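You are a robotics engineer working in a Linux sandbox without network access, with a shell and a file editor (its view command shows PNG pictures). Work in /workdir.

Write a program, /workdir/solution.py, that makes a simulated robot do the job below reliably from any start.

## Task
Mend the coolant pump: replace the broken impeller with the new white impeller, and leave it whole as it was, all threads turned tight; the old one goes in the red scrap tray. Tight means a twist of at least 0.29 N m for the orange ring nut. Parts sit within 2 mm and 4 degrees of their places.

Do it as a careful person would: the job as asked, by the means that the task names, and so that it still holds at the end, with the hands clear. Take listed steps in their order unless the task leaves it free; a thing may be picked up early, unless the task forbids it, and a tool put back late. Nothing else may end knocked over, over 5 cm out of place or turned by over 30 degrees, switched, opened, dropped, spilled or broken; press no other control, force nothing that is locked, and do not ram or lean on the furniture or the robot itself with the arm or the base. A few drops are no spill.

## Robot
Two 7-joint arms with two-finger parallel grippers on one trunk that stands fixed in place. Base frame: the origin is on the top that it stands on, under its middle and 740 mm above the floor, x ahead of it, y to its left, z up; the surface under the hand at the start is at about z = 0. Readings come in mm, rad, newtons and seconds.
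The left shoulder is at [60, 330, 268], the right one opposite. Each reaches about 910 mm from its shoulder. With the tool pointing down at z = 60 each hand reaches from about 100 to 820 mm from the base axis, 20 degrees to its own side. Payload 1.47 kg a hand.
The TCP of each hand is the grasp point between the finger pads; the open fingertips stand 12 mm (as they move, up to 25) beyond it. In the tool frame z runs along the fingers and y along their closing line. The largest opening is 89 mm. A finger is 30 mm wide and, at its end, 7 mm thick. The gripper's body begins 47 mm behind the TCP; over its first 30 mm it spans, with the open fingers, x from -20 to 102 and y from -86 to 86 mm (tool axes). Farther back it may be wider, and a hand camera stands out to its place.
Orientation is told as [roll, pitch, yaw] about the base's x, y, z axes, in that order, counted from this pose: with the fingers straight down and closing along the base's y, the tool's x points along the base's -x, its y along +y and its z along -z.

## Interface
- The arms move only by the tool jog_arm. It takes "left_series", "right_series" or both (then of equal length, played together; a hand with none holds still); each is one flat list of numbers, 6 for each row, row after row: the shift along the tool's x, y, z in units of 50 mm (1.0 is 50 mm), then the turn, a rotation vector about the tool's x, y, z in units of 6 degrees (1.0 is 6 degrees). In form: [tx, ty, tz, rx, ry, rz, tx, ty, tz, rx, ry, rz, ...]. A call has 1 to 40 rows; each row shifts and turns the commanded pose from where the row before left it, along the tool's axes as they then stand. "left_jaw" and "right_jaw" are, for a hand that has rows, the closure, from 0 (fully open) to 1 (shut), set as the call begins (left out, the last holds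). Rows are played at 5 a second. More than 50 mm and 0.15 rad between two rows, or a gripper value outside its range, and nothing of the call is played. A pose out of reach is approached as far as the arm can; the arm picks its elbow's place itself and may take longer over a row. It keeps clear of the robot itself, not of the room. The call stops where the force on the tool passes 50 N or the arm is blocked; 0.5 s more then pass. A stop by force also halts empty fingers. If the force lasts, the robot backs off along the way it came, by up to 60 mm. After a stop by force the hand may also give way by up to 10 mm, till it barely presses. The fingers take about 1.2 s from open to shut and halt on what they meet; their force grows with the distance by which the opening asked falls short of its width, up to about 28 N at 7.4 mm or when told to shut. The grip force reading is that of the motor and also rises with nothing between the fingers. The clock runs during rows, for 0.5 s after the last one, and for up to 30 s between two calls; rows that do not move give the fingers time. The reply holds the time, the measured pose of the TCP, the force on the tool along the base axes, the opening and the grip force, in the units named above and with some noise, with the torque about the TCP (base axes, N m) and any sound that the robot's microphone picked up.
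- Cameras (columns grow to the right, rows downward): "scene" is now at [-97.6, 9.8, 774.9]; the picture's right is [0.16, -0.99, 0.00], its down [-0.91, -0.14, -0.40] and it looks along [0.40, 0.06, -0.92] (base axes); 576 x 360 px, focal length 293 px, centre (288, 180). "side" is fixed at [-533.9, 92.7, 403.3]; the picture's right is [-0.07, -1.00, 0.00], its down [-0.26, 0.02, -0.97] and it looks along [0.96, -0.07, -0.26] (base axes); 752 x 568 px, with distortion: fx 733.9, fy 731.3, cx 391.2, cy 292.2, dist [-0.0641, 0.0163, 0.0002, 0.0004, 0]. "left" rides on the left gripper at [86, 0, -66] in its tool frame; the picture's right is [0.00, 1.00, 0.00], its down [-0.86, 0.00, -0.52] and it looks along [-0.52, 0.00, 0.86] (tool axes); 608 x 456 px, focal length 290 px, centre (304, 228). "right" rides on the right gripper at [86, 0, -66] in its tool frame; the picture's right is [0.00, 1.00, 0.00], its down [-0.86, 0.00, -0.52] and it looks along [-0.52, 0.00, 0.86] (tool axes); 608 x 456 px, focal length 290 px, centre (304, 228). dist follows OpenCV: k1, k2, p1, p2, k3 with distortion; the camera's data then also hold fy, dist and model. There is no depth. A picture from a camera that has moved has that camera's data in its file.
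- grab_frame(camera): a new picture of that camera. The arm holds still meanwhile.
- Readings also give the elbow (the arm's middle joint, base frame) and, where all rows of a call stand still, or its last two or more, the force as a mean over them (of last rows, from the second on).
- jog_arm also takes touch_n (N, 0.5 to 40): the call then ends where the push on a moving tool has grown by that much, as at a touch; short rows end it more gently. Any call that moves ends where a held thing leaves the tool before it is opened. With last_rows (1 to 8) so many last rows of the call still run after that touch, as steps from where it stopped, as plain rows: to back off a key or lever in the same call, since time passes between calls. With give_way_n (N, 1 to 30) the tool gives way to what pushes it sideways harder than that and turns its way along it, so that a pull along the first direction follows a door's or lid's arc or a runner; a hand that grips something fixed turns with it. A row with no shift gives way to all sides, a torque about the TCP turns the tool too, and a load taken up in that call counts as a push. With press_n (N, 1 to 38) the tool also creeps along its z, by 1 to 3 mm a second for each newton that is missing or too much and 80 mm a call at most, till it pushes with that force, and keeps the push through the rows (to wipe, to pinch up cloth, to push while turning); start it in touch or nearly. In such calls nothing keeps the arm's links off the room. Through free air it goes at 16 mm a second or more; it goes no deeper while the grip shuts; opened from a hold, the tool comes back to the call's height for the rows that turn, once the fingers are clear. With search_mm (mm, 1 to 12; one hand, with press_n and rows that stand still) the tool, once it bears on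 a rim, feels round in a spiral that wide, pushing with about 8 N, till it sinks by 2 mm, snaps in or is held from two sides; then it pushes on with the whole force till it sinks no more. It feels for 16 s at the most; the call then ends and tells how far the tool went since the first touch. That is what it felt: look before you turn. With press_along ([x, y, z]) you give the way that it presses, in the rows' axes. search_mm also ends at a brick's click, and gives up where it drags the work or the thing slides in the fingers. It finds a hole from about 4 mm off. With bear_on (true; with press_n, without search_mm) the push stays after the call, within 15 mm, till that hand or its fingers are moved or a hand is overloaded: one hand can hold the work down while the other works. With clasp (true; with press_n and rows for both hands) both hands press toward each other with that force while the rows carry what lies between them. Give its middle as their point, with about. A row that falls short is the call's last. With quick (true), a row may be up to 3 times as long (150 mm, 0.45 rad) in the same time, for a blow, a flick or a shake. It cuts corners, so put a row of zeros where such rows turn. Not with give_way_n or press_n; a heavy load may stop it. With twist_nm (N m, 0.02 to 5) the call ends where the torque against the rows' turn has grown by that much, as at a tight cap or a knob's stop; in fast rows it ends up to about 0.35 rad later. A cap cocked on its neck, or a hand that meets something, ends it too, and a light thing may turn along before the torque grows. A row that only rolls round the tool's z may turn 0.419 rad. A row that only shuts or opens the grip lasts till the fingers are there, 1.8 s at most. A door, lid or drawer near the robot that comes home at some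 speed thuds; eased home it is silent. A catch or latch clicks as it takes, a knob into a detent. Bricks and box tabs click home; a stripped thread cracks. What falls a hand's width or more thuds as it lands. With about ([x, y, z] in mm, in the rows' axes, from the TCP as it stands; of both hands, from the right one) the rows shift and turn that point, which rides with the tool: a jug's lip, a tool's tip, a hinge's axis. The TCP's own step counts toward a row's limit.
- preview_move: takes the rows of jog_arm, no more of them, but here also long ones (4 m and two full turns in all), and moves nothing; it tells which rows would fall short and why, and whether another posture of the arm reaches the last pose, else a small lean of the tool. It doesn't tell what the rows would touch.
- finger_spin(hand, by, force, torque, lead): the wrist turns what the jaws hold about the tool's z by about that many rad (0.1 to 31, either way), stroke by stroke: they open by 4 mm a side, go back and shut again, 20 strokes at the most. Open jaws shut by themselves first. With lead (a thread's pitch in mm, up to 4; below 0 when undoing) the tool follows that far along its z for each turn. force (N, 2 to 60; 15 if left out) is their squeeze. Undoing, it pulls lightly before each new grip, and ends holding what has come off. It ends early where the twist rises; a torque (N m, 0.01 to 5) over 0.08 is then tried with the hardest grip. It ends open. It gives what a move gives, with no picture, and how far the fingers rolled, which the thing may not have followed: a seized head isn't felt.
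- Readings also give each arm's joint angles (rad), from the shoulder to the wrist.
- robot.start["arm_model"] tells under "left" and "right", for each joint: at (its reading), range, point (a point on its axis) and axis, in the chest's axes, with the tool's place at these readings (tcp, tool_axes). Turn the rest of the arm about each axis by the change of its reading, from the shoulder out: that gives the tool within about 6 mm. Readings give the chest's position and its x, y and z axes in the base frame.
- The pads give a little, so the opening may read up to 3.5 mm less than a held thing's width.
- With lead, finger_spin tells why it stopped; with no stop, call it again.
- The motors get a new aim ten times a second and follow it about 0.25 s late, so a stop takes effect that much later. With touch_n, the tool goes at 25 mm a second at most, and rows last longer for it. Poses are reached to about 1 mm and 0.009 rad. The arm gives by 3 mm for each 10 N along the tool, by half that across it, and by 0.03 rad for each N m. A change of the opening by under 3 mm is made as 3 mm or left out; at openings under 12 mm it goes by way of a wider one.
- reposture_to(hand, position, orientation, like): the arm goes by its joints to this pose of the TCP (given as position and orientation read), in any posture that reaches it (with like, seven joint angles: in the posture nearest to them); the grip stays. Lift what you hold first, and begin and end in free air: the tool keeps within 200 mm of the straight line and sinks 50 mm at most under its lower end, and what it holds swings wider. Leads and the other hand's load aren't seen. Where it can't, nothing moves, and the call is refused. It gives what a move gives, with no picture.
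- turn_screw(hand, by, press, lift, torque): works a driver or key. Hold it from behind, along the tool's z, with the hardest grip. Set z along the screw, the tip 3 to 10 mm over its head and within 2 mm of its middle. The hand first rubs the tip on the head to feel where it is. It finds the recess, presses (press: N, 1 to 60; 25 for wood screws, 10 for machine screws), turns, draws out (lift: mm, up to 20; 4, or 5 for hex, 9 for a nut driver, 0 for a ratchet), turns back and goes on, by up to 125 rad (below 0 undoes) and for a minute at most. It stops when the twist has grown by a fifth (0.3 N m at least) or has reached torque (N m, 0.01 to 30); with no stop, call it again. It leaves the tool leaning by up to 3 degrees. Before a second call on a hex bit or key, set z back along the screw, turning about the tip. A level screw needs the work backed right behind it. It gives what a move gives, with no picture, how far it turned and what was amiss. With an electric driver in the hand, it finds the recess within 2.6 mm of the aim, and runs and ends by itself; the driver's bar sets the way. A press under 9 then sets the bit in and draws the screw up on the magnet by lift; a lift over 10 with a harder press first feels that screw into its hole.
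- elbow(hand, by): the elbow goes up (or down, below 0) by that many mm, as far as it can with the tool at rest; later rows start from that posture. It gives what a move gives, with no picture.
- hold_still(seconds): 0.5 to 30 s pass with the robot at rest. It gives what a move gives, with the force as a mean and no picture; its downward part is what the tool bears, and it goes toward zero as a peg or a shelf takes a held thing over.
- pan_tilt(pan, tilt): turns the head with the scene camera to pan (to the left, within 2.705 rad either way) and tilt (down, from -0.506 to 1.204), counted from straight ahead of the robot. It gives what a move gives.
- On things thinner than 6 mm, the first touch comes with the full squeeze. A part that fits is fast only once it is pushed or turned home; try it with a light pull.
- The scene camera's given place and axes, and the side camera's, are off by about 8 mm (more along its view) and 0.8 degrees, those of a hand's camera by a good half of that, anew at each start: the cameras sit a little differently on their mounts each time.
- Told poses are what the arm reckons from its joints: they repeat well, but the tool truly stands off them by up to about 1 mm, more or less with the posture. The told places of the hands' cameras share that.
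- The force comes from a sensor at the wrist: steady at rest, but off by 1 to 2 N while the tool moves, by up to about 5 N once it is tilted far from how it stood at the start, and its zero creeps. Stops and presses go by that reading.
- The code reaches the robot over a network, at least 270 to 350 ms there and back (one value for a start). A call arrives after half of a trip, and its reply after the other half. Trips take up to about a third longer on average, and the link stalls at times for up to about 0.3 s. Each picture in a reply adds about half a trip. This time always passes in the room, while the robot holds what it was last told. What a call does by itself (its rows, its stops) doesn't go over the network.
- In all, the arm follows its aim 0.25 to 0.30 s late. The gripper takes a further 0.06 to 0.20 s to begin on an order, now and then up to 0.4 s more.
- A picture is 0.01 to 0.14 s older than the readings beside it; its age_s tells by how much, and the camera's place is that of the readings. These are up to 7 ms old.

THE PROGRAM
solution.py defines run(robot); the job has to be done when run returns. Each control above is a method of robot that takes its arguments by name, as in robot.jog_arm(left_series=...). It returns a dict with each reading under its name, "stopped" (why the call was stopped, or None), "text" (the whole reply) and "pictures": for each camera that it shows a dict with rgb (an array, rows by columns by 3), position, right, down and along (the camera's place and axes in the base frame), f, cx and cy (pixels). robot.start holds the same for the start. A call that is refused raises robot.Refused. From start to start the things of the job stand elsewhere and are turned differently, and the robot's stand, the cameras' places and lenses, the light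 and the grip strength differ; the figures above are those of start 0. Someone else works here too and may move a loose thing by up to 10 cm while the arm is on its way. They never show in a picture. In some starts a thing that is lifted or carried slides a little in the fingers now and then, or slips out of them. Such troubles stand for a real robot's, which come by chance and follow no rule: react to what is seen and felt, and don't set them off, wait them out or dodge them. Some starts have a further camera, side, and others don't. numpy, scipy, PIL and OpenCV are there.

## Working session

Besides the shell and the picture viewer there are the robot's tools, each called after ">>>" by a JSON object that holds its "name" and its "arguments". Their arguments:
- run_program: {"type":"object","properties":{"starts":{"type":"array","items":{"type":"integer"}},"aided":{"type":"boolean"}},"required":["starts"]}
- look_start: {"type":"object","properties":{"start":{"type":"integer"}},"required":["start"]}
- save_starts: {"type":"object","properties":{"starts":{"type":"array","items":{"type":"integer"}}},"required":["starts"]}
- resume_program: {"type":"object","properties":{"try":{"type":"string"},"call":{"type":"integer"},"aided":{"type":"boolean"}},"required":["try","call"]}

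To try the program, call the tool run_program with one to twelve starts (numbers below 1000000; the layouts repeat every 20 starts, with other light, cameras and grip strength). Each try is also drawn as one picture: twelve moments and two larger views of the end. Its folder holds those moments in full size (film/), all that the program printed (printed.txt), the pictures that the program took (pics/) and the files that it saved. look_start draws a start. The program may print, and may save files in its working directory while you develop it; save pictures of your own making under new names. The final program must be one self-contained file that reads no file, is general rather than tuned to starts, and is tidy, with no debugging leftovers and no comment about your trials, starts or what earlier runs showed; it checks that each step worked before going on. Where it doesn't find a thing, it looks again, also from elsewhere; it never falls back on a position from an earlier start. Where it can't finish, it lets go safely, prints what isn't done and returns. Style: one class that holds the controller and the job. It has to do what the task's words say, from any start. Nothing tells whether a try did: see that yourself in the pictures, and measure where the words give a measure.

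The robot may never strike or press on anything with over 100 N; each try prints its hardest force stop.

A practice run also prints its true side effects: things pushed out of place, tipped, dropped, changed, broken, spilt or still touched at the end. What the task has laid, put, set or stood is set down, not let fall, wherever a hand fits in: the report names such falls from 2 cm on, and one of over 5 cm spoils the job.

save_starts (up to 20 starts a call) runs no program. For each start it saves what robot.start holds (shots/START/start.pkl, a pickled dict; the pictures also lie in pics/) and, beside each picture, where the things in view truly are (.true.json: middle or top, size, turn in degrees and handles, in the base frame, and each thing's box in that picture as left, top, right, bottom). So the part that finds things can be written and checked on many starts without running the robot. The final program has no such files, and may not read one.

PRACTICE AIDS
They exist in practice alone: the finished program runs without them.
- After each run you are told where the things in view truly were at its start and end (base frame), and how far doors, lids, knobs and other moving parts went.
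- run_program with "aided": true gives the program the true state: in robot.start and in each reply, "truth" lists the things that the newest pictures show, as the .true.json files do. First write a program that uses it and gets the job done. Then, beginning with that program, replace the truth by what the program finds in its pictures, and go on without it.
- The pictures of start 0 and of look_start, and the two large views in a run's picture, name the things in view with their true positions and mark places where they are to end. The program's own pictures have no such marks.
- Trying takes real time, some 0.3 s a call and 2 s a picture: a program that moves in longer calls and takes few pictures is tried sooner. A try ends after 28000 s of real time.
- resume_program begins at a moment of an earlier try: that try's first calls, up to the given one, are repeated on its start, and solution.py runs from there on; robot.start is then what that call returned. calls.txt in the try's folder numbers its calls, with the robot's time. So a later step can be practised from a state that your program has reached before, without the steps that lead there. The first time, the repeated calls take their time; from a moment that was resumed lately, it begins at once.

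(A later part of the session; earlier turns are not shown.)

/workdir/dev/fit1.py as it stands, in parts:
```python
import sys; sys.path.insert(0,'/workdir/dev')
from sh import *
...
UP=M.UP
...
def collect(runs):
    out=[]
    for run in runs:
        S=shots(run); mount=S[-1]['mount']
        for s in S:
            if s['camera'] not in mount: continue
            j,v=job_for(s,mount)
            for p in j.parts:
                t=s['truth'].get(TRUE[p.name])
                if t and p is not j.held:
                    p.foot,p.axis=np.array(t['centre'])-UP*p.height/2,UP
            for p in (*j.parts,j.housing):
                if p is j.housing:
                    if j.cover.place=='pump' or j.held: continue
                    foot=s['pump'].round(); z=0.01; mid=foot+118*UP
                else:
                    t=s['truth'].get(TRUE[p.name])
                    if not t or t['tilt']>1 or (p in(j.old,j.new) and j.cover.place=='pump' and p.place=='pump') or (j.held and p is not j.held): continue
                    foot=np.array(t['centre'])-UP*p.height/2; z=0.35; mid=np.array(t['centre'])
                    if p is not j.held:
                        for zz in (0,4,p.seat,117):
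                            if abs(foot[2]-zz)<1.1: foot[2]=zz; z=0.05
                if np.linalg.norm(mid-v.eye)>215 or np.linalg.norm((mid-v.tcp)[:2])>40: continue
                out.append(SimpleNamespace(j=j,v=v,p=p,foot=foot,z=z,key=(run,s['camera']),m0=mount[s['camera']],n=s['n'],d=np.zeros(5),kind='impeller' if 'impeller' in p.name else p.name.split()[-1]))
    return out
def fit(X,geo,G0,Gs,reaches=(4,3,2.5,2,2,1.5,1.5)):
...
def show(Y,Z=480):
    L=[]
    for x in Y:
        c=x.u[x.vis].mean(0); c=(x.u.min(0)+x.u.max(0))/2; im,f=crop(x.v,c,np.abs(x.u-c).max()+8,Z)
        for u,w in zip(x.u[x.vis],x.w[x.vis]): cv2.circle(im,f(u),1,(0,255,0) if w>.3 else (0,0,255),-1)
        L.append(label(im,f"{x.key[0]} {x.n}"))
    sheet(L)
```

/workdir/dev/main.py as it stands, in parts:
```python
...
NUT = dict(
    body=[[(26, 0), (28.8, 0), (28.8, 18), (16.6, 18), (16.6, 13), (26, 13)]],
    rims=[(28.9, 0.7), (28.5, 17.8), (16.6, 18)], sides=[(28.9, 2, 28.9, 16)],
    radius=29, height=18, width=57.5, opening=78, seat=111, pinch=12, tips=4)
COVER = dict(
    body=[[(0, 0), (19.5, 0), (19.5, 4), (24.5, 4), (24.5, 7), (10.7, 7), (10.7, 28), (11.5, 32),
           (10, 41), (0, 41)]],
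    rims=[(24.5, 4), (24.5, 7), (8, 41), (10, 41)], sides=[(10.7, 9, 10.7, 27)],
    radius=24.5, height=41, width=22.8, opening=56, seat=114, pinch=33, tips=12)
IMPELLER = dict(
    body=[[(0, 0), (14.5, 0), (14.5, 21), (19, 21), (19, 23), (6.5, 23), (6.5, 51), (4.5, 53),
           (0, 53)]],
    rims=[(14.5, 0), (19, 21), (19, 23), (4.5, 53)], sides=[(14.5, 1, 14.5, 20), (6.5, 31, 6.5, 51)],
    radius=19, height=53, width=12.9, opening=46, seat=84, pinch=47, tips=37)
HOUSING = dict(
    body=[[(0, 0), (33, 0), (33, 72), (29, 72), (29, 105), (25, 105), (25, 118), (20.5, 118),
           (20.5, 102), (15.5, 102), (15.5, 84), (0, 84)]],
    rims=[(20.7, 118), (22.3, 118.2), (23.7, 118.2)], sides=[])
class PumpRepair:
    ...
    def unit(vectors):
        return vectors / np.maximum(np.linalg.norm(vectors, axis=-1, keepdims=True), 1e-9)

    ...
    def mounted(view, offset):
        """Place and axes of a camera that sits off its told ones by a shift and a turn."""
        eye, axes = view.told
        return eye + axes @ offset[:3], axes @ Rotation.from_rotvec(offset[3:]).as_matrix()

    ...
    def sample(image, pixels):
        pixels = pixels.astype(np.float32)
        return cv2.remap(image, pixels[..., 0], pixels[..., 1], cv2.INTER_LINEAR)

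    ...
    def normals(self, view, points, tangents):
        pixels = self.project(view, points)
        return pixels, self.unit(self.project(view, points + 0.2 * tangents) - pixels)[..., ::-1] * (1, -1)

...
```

View /tmp/b.png

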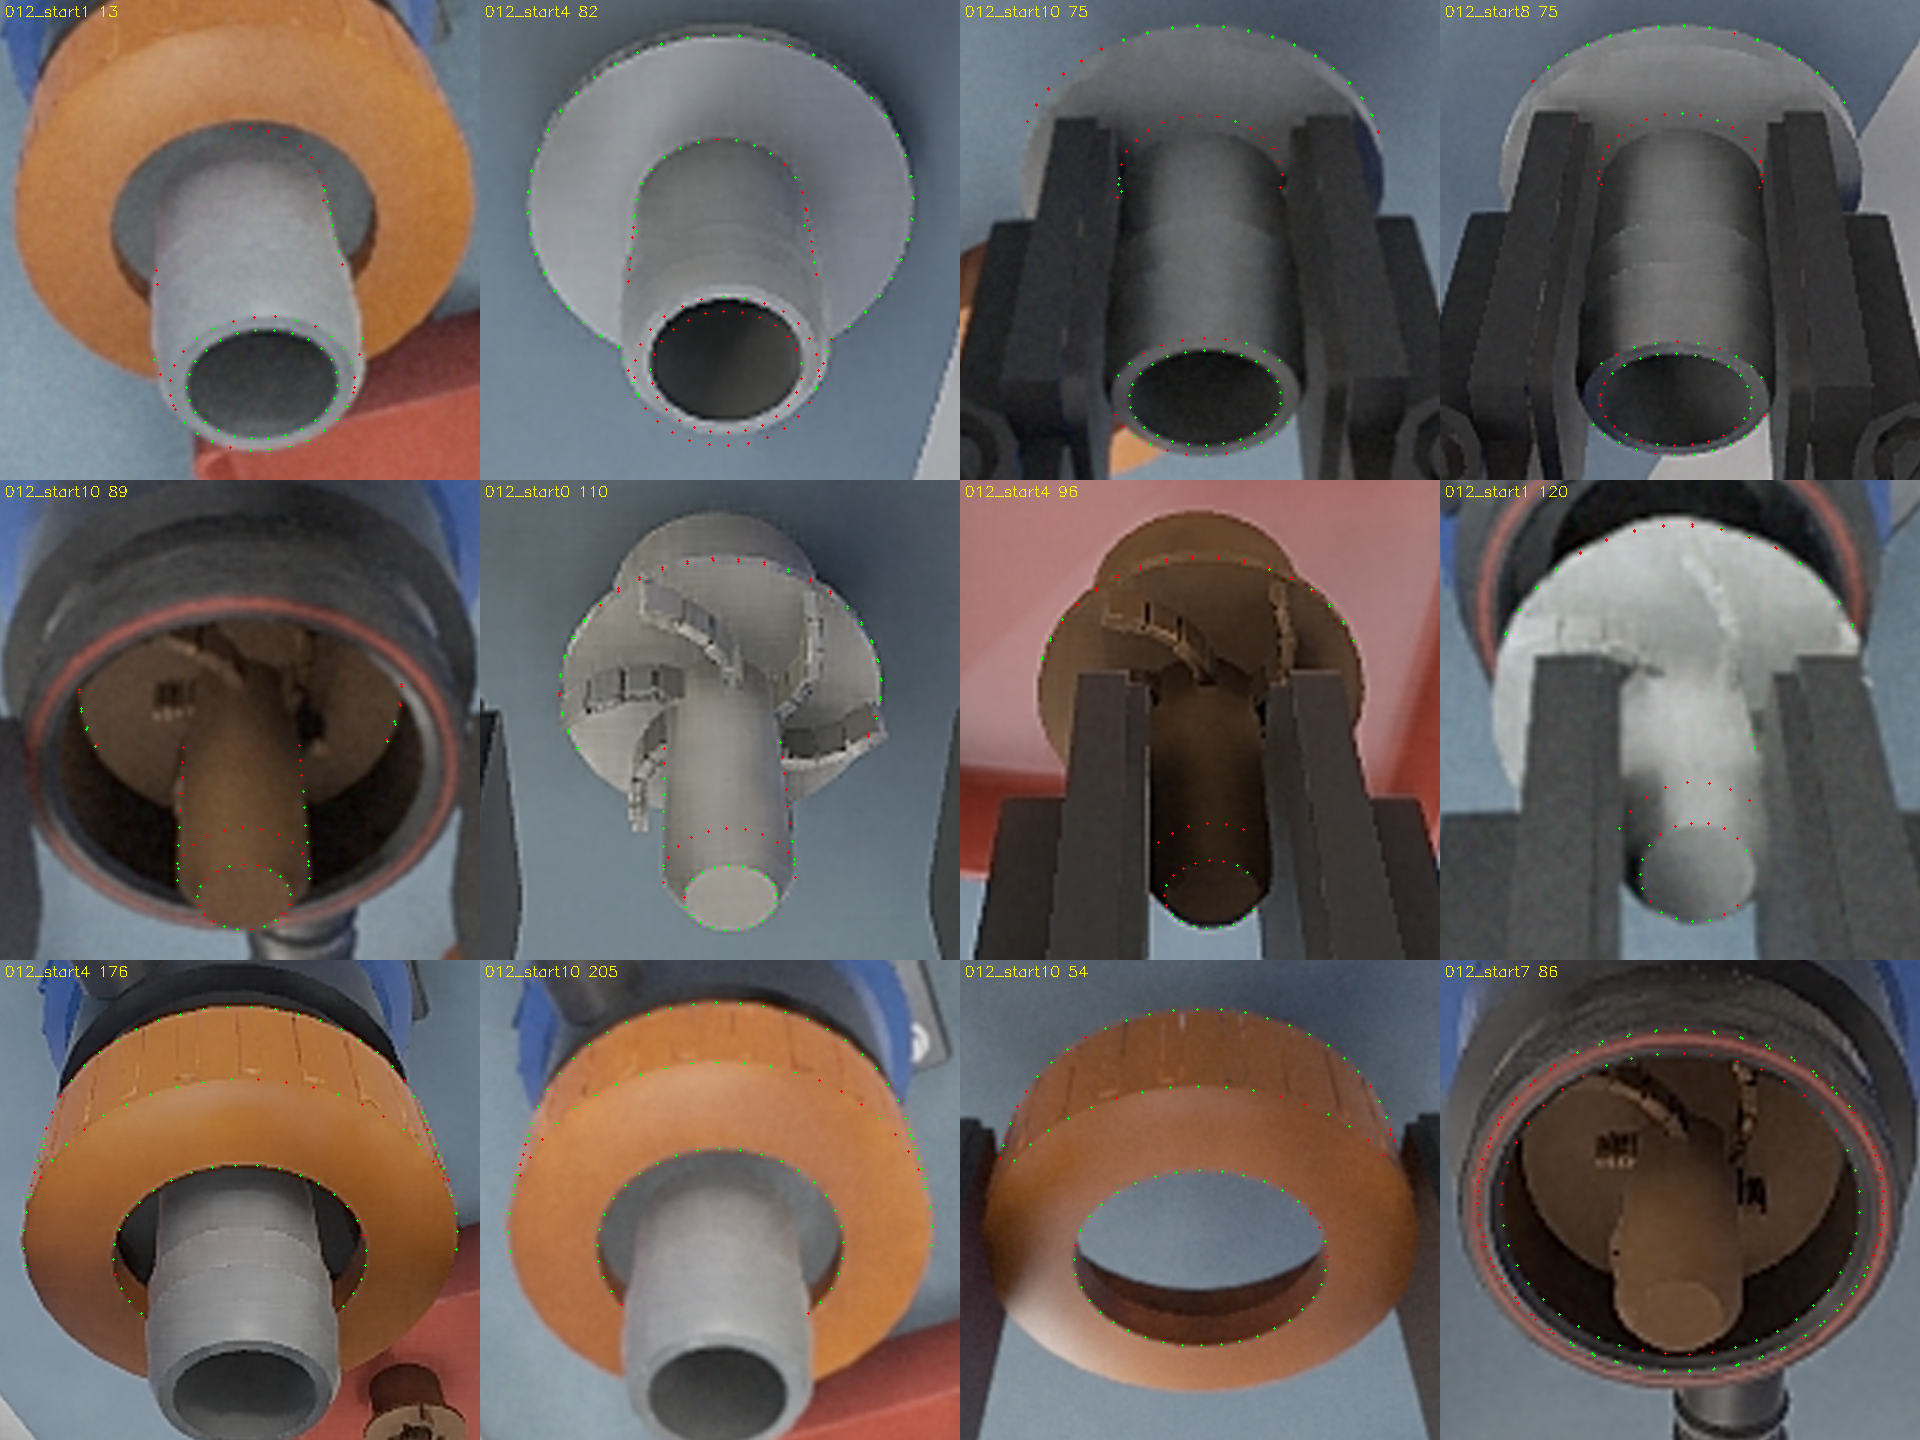

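```bash
cd /workdir; cat > /tmp/g3.py <<'E'
import sys; sys.path.insert(0,'/workdir/dev')
from fit1 import *
import fit1
M.NUT['body']=[[(26,1),(28,1),(28,16),(26,17),(17.3,17),(17.3,13),(26,13)]]
M.COVER['body']=[[(0,1),(19,1),(19,5),(23.7,5),(23.7,6.3),(10,6.3),(10,33),(9,40.3),(0,40.3)]]
M.IMPELLER['body']=[[(0,1),(13,1),(13,21.5),(18.2,21.5),(18.2,22.3),(5.8,22.3),(5.8,49),(4,52.3),(0,52.3)]]
X=collect([f'012_start{i}' for i in (0,1,2,3,4,7,8,10)]); print(len(X))
G0=dict(nb=29,nbz=0,nh=16.7,nhz=18,ns=29, co=9.75,ci=8,ctz=41, ib=14.5,ibz=0,ish=6.5,it=4.5,itz=53)
Gs={k:.5 for k in G0}; Gs.update(nbz=0,nhz=0,ctz=0,ibz=0,itz=0)
def geo(G):
    g=SimpleNamespace(**G)
    return dict(nut=([(g.nb,g.nbz),(g.nh,g.nhz)],[(g.ns,2,g.ns,16)]), cover=([(g.ci,g.ctz)],[]),
     impeller=([(g.ib,g.ibz),(g.it,g.itz)],[(g.ib,1,g.ib,20),(g.ish,31,g.ish,50)]))
H=[x for x in X if x.kind=='housing']; X=[x for x in X if x.kind!='housing']
G,mt=fit(X,geo,G0,Gs,(6,5,4,3,2.5,2,2))
for k in mt: print(k,(mt[k]-[x.m0 for x in X if x.key==k][0])*[1,1,1,1e3,1e3,1e3])
for x in H: x.v.eye,x.v.axes=x.j.mounted(x.v,mt[x.key]); x.f,x.a=x.foot,UP
out=[]
for kind,z0,z1 in (('nut',-6,24),('cover',-6,46),('impeller',-6,58),('housing',96,126)):
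    r,z=np.meshgrid(np.arange(2,33,.25),np.arange(z1,z0,-.25)); A=np.zeros((*r.shape,3)); C=np.zeros((*r.shape,3))+1e-6
    for x in [x for x in X+H if x.kind==kind][::2 if kind in('nut','cover') else 1]:
        tw=x.v.eye-x.f; tw=x.j.unit(tw-x.a*(x.a@tw)); b=np.cross(x.a,tw)
        for a in np.radians(np.arange(0,360,15)):
            d=np.cos(a)*tw+np.sin(a)*b; t=np.cross(x.a,d); P=x.f+r[...,None]*d+z[...,None]*x.a
            u,n=x.j.normals(x.v,P,t); gx,gy=x.j.sample(x.v.gx,u),x.j.sample(x.v.gy,u)
            e=np.linalg.norm(gx*n[...,:1]+gy*n[...,1:],axis=2); ok=x.j.sample(x.v.hidden,u)==0; c=0 if np.cos(a)>.6 else 2 if np.cos(a)<-.6 else 1
            A[...,c]+=ok*np.minimum(e/x.v.noise,25); C[...,c]+=ok
    A=A/C; A=A/np.percentile(A,99.5,axis=(0,1)); im=cv2.resize(np.uint8(np.clip(A,0,1)*255),None,fx=3.75,fy=3.75,interpolation=cv2.INTER_LINEAR)
    for q in range(5,33,5): cv2.line(im,(int((q-2)*15+2),0),(int((q-2)*15+2),2000),(90,90,90),1); cv2.putText(im,str(q),(int((q-2)*15+4),12),0,.45,(255,255,255),1)
    for q in range(z0//5*5+5,z1,5): y=int((z1-q)*15+2); cv2.line(im,(0,y),(999,y),(90,90,90),1); cv2.putText(im,str(q),(0,y-2),0,.45,(255,255,255),1)
    out.append(np.pad(im,((0,960-len(im)),(0,6),(0,0))))
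cv2.imwrite('/tmp/b.png',np.hstack(out))
E
time python3 /tmp/g3.py
```

```text
348
nb=29.20(0.04) nbz=0.00(0.00) nh=16.89(0.03) nhz=18.00(0.00) ns=29.29(0.04) co=9.75(0.50) ci=8.04(0.02) ctz=41.00(0.00) ib=13.84(0.05) ibz=0.00(0.00) ish=6.57(0.02) it=4.49(0.02) itz=53.00(0.00)
nut 114 pose rms [0.46 0.42 0.16 0.   0.  ] mean [-0.13 -0.28 -0.03  0.   -0.  ]
     [29.2  0. ] vis 0.47 weight 0.68
     [16.89 18.  ] vis 0.84 weight 0.80
     [29.29  2.   29.29 16.  ] vis 0.91 weight 0.71
cover 138 pose rms [0.36 0.36 0.16 0.   0.  ] mean [-0.07 -0.16  0.02 -0.   -0.  ]
     [ 8.04 41.  ] vis 1.00 weight 0.86
impeller 70 pose rms [0.37 0.37 0.17 0.   0.  ] mean [-0.12 -0.08 -0.    0.    0.  ]
     [13.84  0.  ] vis 0.34 weight 0.55
     [ 4.49 53.  ] vis 0.99 weight 0.56
     [13.84  1.   13.84 20.  ] vis 0.47 weight 0.09
     [ 6.57 31.    6.57 50.  ] vis 0.78 weight 0.56
('012_start0', 'left') [ 0.23  0.1  -1.81  6.36 -3.92 -1.07]
('012_start1', 'left') [ 0.28 -0.17 -1.27  2.94 -2.83  2.5 ]
('012_start10', 'left') [-0.66 -0.02 -1.41  1.35  3.23 -0.22]
('012_start2', 'left') [-0.24 -0.72 -1.31 -3.01  1.72 -5.54]
('012_start3', 'right') [ -0.75  -0.78  -2.03  -1.07   5.2  -10.37]
('012_start4', 'left') [-0.11  1.03 -1.4   9.19  0.41 -1.32]
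('012_start7', 'left') [-0.68  0.1  -1.6   4.24  3.76 -4.26]
('012_start8', 'right') [ 0.12 -0.18 -1.64  0.83 -0.    5.12]
real	0m47.531s
user	0m45.269s
sys	0m2.655s
```

View /tmp/b.png

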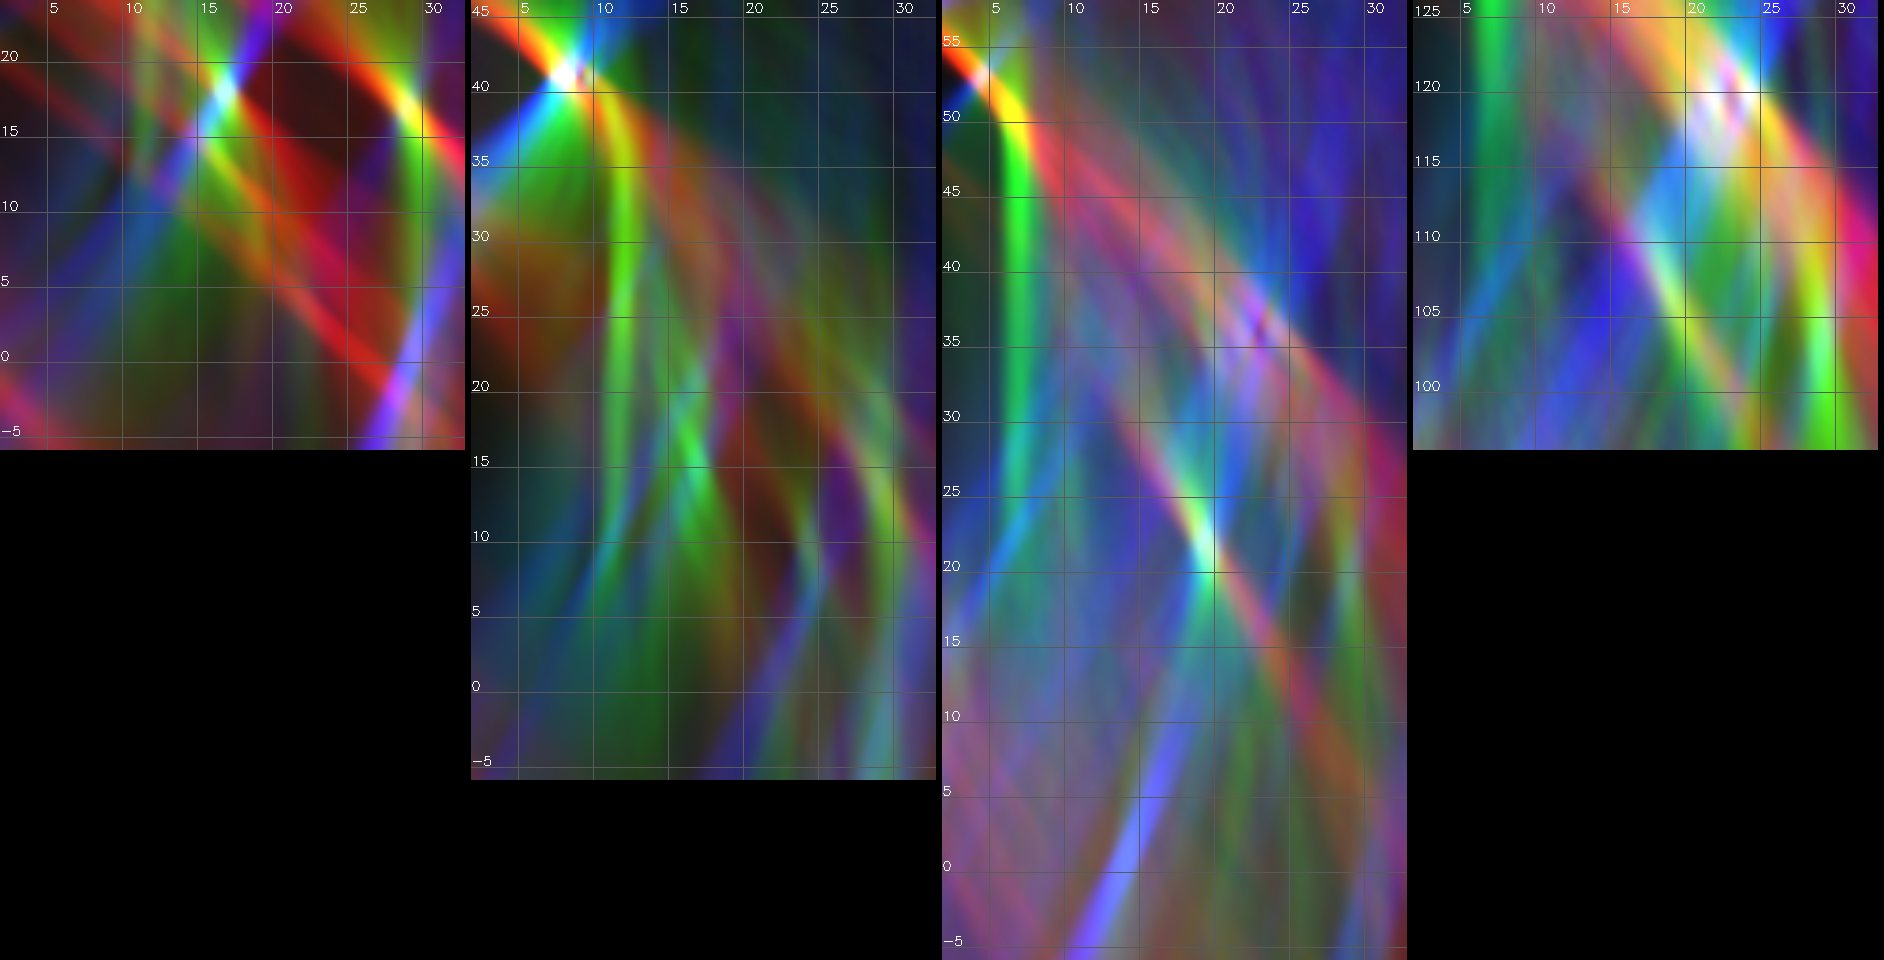

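```bash
cd /workdir; cat > /tmp/g2.py <<'E'
import sys; sys.path.insert(0,'/workdir/dev')
from fit1 import *
M.NUT['body']=[[(26,.5),(28.5,.5),(28.5,16.5),(27,17.5),(17.2,17.5),(17.2,14.5),(26,14.5)]]
M.COVER['body']=[[(0,.5),(19,.5),(19,6.5),(24,6.5),(24,9),(10.5,9),(10.5,27),(11.2,33),(9.5,40.5),(0,40.5)]]
M.IMPELLER['body']=[[(0,.5),(13.3,.5),(13.3,20.5),(18.6,20.5),(18.6,21.5),(6,21.5),(6,49.5),(4.1,52.5),(0,52.5)]]
M.HOUSING['body']=[[(0, 0), (33, 0), (33, 72), (28, 72), (28, 105), (25, 105), (25, 119), (20.8, 119),(20.8, 102), (15.5, 102), (15.5, 84), (0, 84)]]
X=collect([f'012_start{i}' for i in (0,1,2,3,4,7,8,10,11)]); print(len(X))
G0=dict(nb=29.1,nbz=0,nt=28.8,ntz=17.2,nh=16.85,nhz=18,nlz=14,ns=29.2, cf=24.6,cfz=6,cgz=9.6,cr=11.1,cb=11.9,co=9.9,ci=8,ctz=41, ib=13.85,ibz=0,idr=19.2,idz=20,iez=22,ish=6.55,it=4.5,itz=53,ikz=50, hr=20.3,hz=119.3,ho=22.2,hp=23.8,hoz=119.8)
Gs={k:.5 for k in G0}; Gs.update(nbz=0,ctz=0.1,ibz=0,itz=0.1,nhz=.1)
def geo(G):
    g=SimpleNamespace(**G)
    return dict(nut=([(g.nb,g.nbz),(g.nt,g.ntz),(g.nh,g.nhz),(g.nh,g.nlz)],[(g.ns,2,g.ns,16)]),
     cover=([(g.cf,g.cfz),(g.cf,g.cgz),(g.cr,g.cgz),(g.co,g.ctz),(g.ci,g.ctz)],[(g.cr,12,g.cr,24),(g.cb,33,g.co,40.5)]),
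     impeller=([(g.ib,g.ibz),(g.idr,g.idz),(g.idr,g.iez),(g.it,g.itz),(g.ish,g.ikz)],[(g.ib,1,g.ib,19),(g.ish,31,g.ish,50)]),
     housing=([(g.hr,g.hz),(g.ho,g.hoz),(g.hp,g.hoz)],[]))
G,mt=fit(X,geo,G0,Gs,(3,3,2.5,2,2,1.5,1.5,1.5))
pickle.dump((G,mt),open('/tmp/geo.pkl','wb'))
for k in mt: print(k,(mt[k]-[x.m0 for x in X if x.key==k][0])*[1,1,1,1e3,1e3,1e3],mt[k]*[1,1,1,1e3,1e3,1e3])
import random; random.seed(1)
pick=lambda kind,held,n:random.sample([x for x in X if x.kind==kind and (x.p is x.j.held)==held],n)
show(pick('cover',0,3)+pick('cover',1,2)+pick('impeller',0,2)+pick('impeller',1,2)+pick('nut',0,1)+pick('nut',1,1)+pick('housing',0,1))
E
time python3 /tmp/g2.py
```

```text
398
nb=29.20(0.04) nbz=0.00(0.00) nt=28.99(0.03) ntz=16.82(0.05) nh=16.87(0.02) nhz=17.87(0.05) nlz=12.91(0.05) ns=29.26(0.04) cf=24.41(0.03) cfz=5.78(0.09) cgz=9.81(0.08) cr=11.12(0.02) cb=11.98(0.04) co=9.85(0.02) ci=8.03(0.01) ctz=40.89(0.06) ib=13.77(0.05) ibz=0.00(0.00) idr=19.38(0.03) idz=21.99(0.08) iez=22.01(0.08) ish=6.57(0.02) it=4.50(0.02) itz=52.82(0.07) ikz=50.02(0.08) hr=20.20(0.04) hz=118.34(0.16) ho=21.93(0.04) hp=24.16(0.04) hoz=119.91(0.15)
nut 129 pose rms [0.44 0.43 0.18 0.   0.  ] mean [-0.11 -0.2  -0.01  0.   -0.  ]
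     [29.2  0. ] vis 0.46 weight 0.60
     [28.99 16.82] vis 0.87 weight 0.62
     [16.87 17.87] vis 0.82 weight 0.75
     [16.87 12.91] vis 0.39 weight 0.51
     [29.26  2.   29.26 16.  ] vis 0.90 weight 0.62
cover 157 pose rms [0.41 0.4  0.15 0.   0.  ] mean [-0.02 -0.12 -0.    0.    0.  ]
     [24.41  5.78] vis 0.22 weight 0.58
     [24.41  9.81] vis 0.32 weight 0.55
     [11.12  9.81] vis 0.52 weight 0.47
     [ 9.85 40.89] vis 0.97 weight 0.46
     [ 8.03 40.89] vis 1.00 weight 0.77
     [11.12 12.   11.12 24.  ] vis 0.89 weight 0.41
     [11.98 33.    9.85 40.5 ] vis 0.89 weight 0.28
impeller 79 pose rms [0.38 0.38 0.17 0.   0.  ] mean [-0.13 -0.1   0.02  0.    0.  ]
     [13.77  0.  ] vis 0.31 weight 0.49
     [19.38 21.99] vis 0.62 weight 0.50
     [19.38 22.01] vis 0.62 weight 0.50
     [ 4.5  52.82] vis 0.98 weight 0.49
     [ 6.57 50.02] vis 0.87 weight 0.29
     [13.77  1.   13.77 19.  ] vis 0.43 weight 0.07
     [ 6.57 31.    6.57 50.  ] vis 0.77 weight 0.49
housing 33 pose rms [0.36 0.28 0.14 0.   0.  ] mean [ 0.12  0.12 -0.02  0.    0.  ]
     [ 20.2  118.34] vis 0.96 weight 0.45
     [ 21.93 119.91] vis 0.98 weight 0.38
     [ 24.16 119.91] vis 0.95 weight 0.54
('012_start0', 'left') [ 0.06 -0.5  -1.51  1.14 -2.07  0.55] [-6.23  0.95  1.14  0.76  0.1  -0.71]
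('012_start1', 'left') [ 0.11  0.12 -0.99  5.31 -1.23  2.23] [-5.5   1.78  8.17 -6.58  2.11  2.38]
('012_start10', 'left') [-0.68  0.2  -1.03  3.38  3.61  0.35] [-0.8   0.57 -0.53 -3.73  4.42  2.78]
('012_start11', 'left') [-0.25  0.08 -1.26  2.3   3.3  -6.  ] [ 0.75  0.89 -5.5  -1.81  1.83  3.92]
('012_start11', 'right') [ 0.28  2.    1.   11.36 -3.44 -4.75] [ 5.42  2.17  0.82 -0.39  3.28 -1.98]
('012_start2', 'left') [-0.27 -0.53 -1.16 -1.21  2.25 -5.11] [ 0.31  2.92 -3.89 -7.1   2.51  0.21]
('012_start3', 'right') [-0.49 -0.93 -1.69 -2.19  3.67 -8.45] [-1.38 -2.3  -3.52  4.48 -3.11 -2.63]
('012_start4', 'left') [-0.22  0.51 -1.27  5.72  1.52 -0.59] [-4.52  6.61 -2.29  2.77 -1.13 -4.05]
('012_start7', 'left') [-0.8  -0.24 -1.44  1.72  4.68 -4.48] [ 1.14  3.31 -0.96  7.74  3.92  2.93]
('012_start8', 'right') [ 0.4  -0.48 -1.38 -1.04 -2.46  4.37] [ 2.86 -2.13 -0.3  -6.93 -3.94  3.98]
real	0m45.565s
user	0m42.713s
sys	0m3.452s
```

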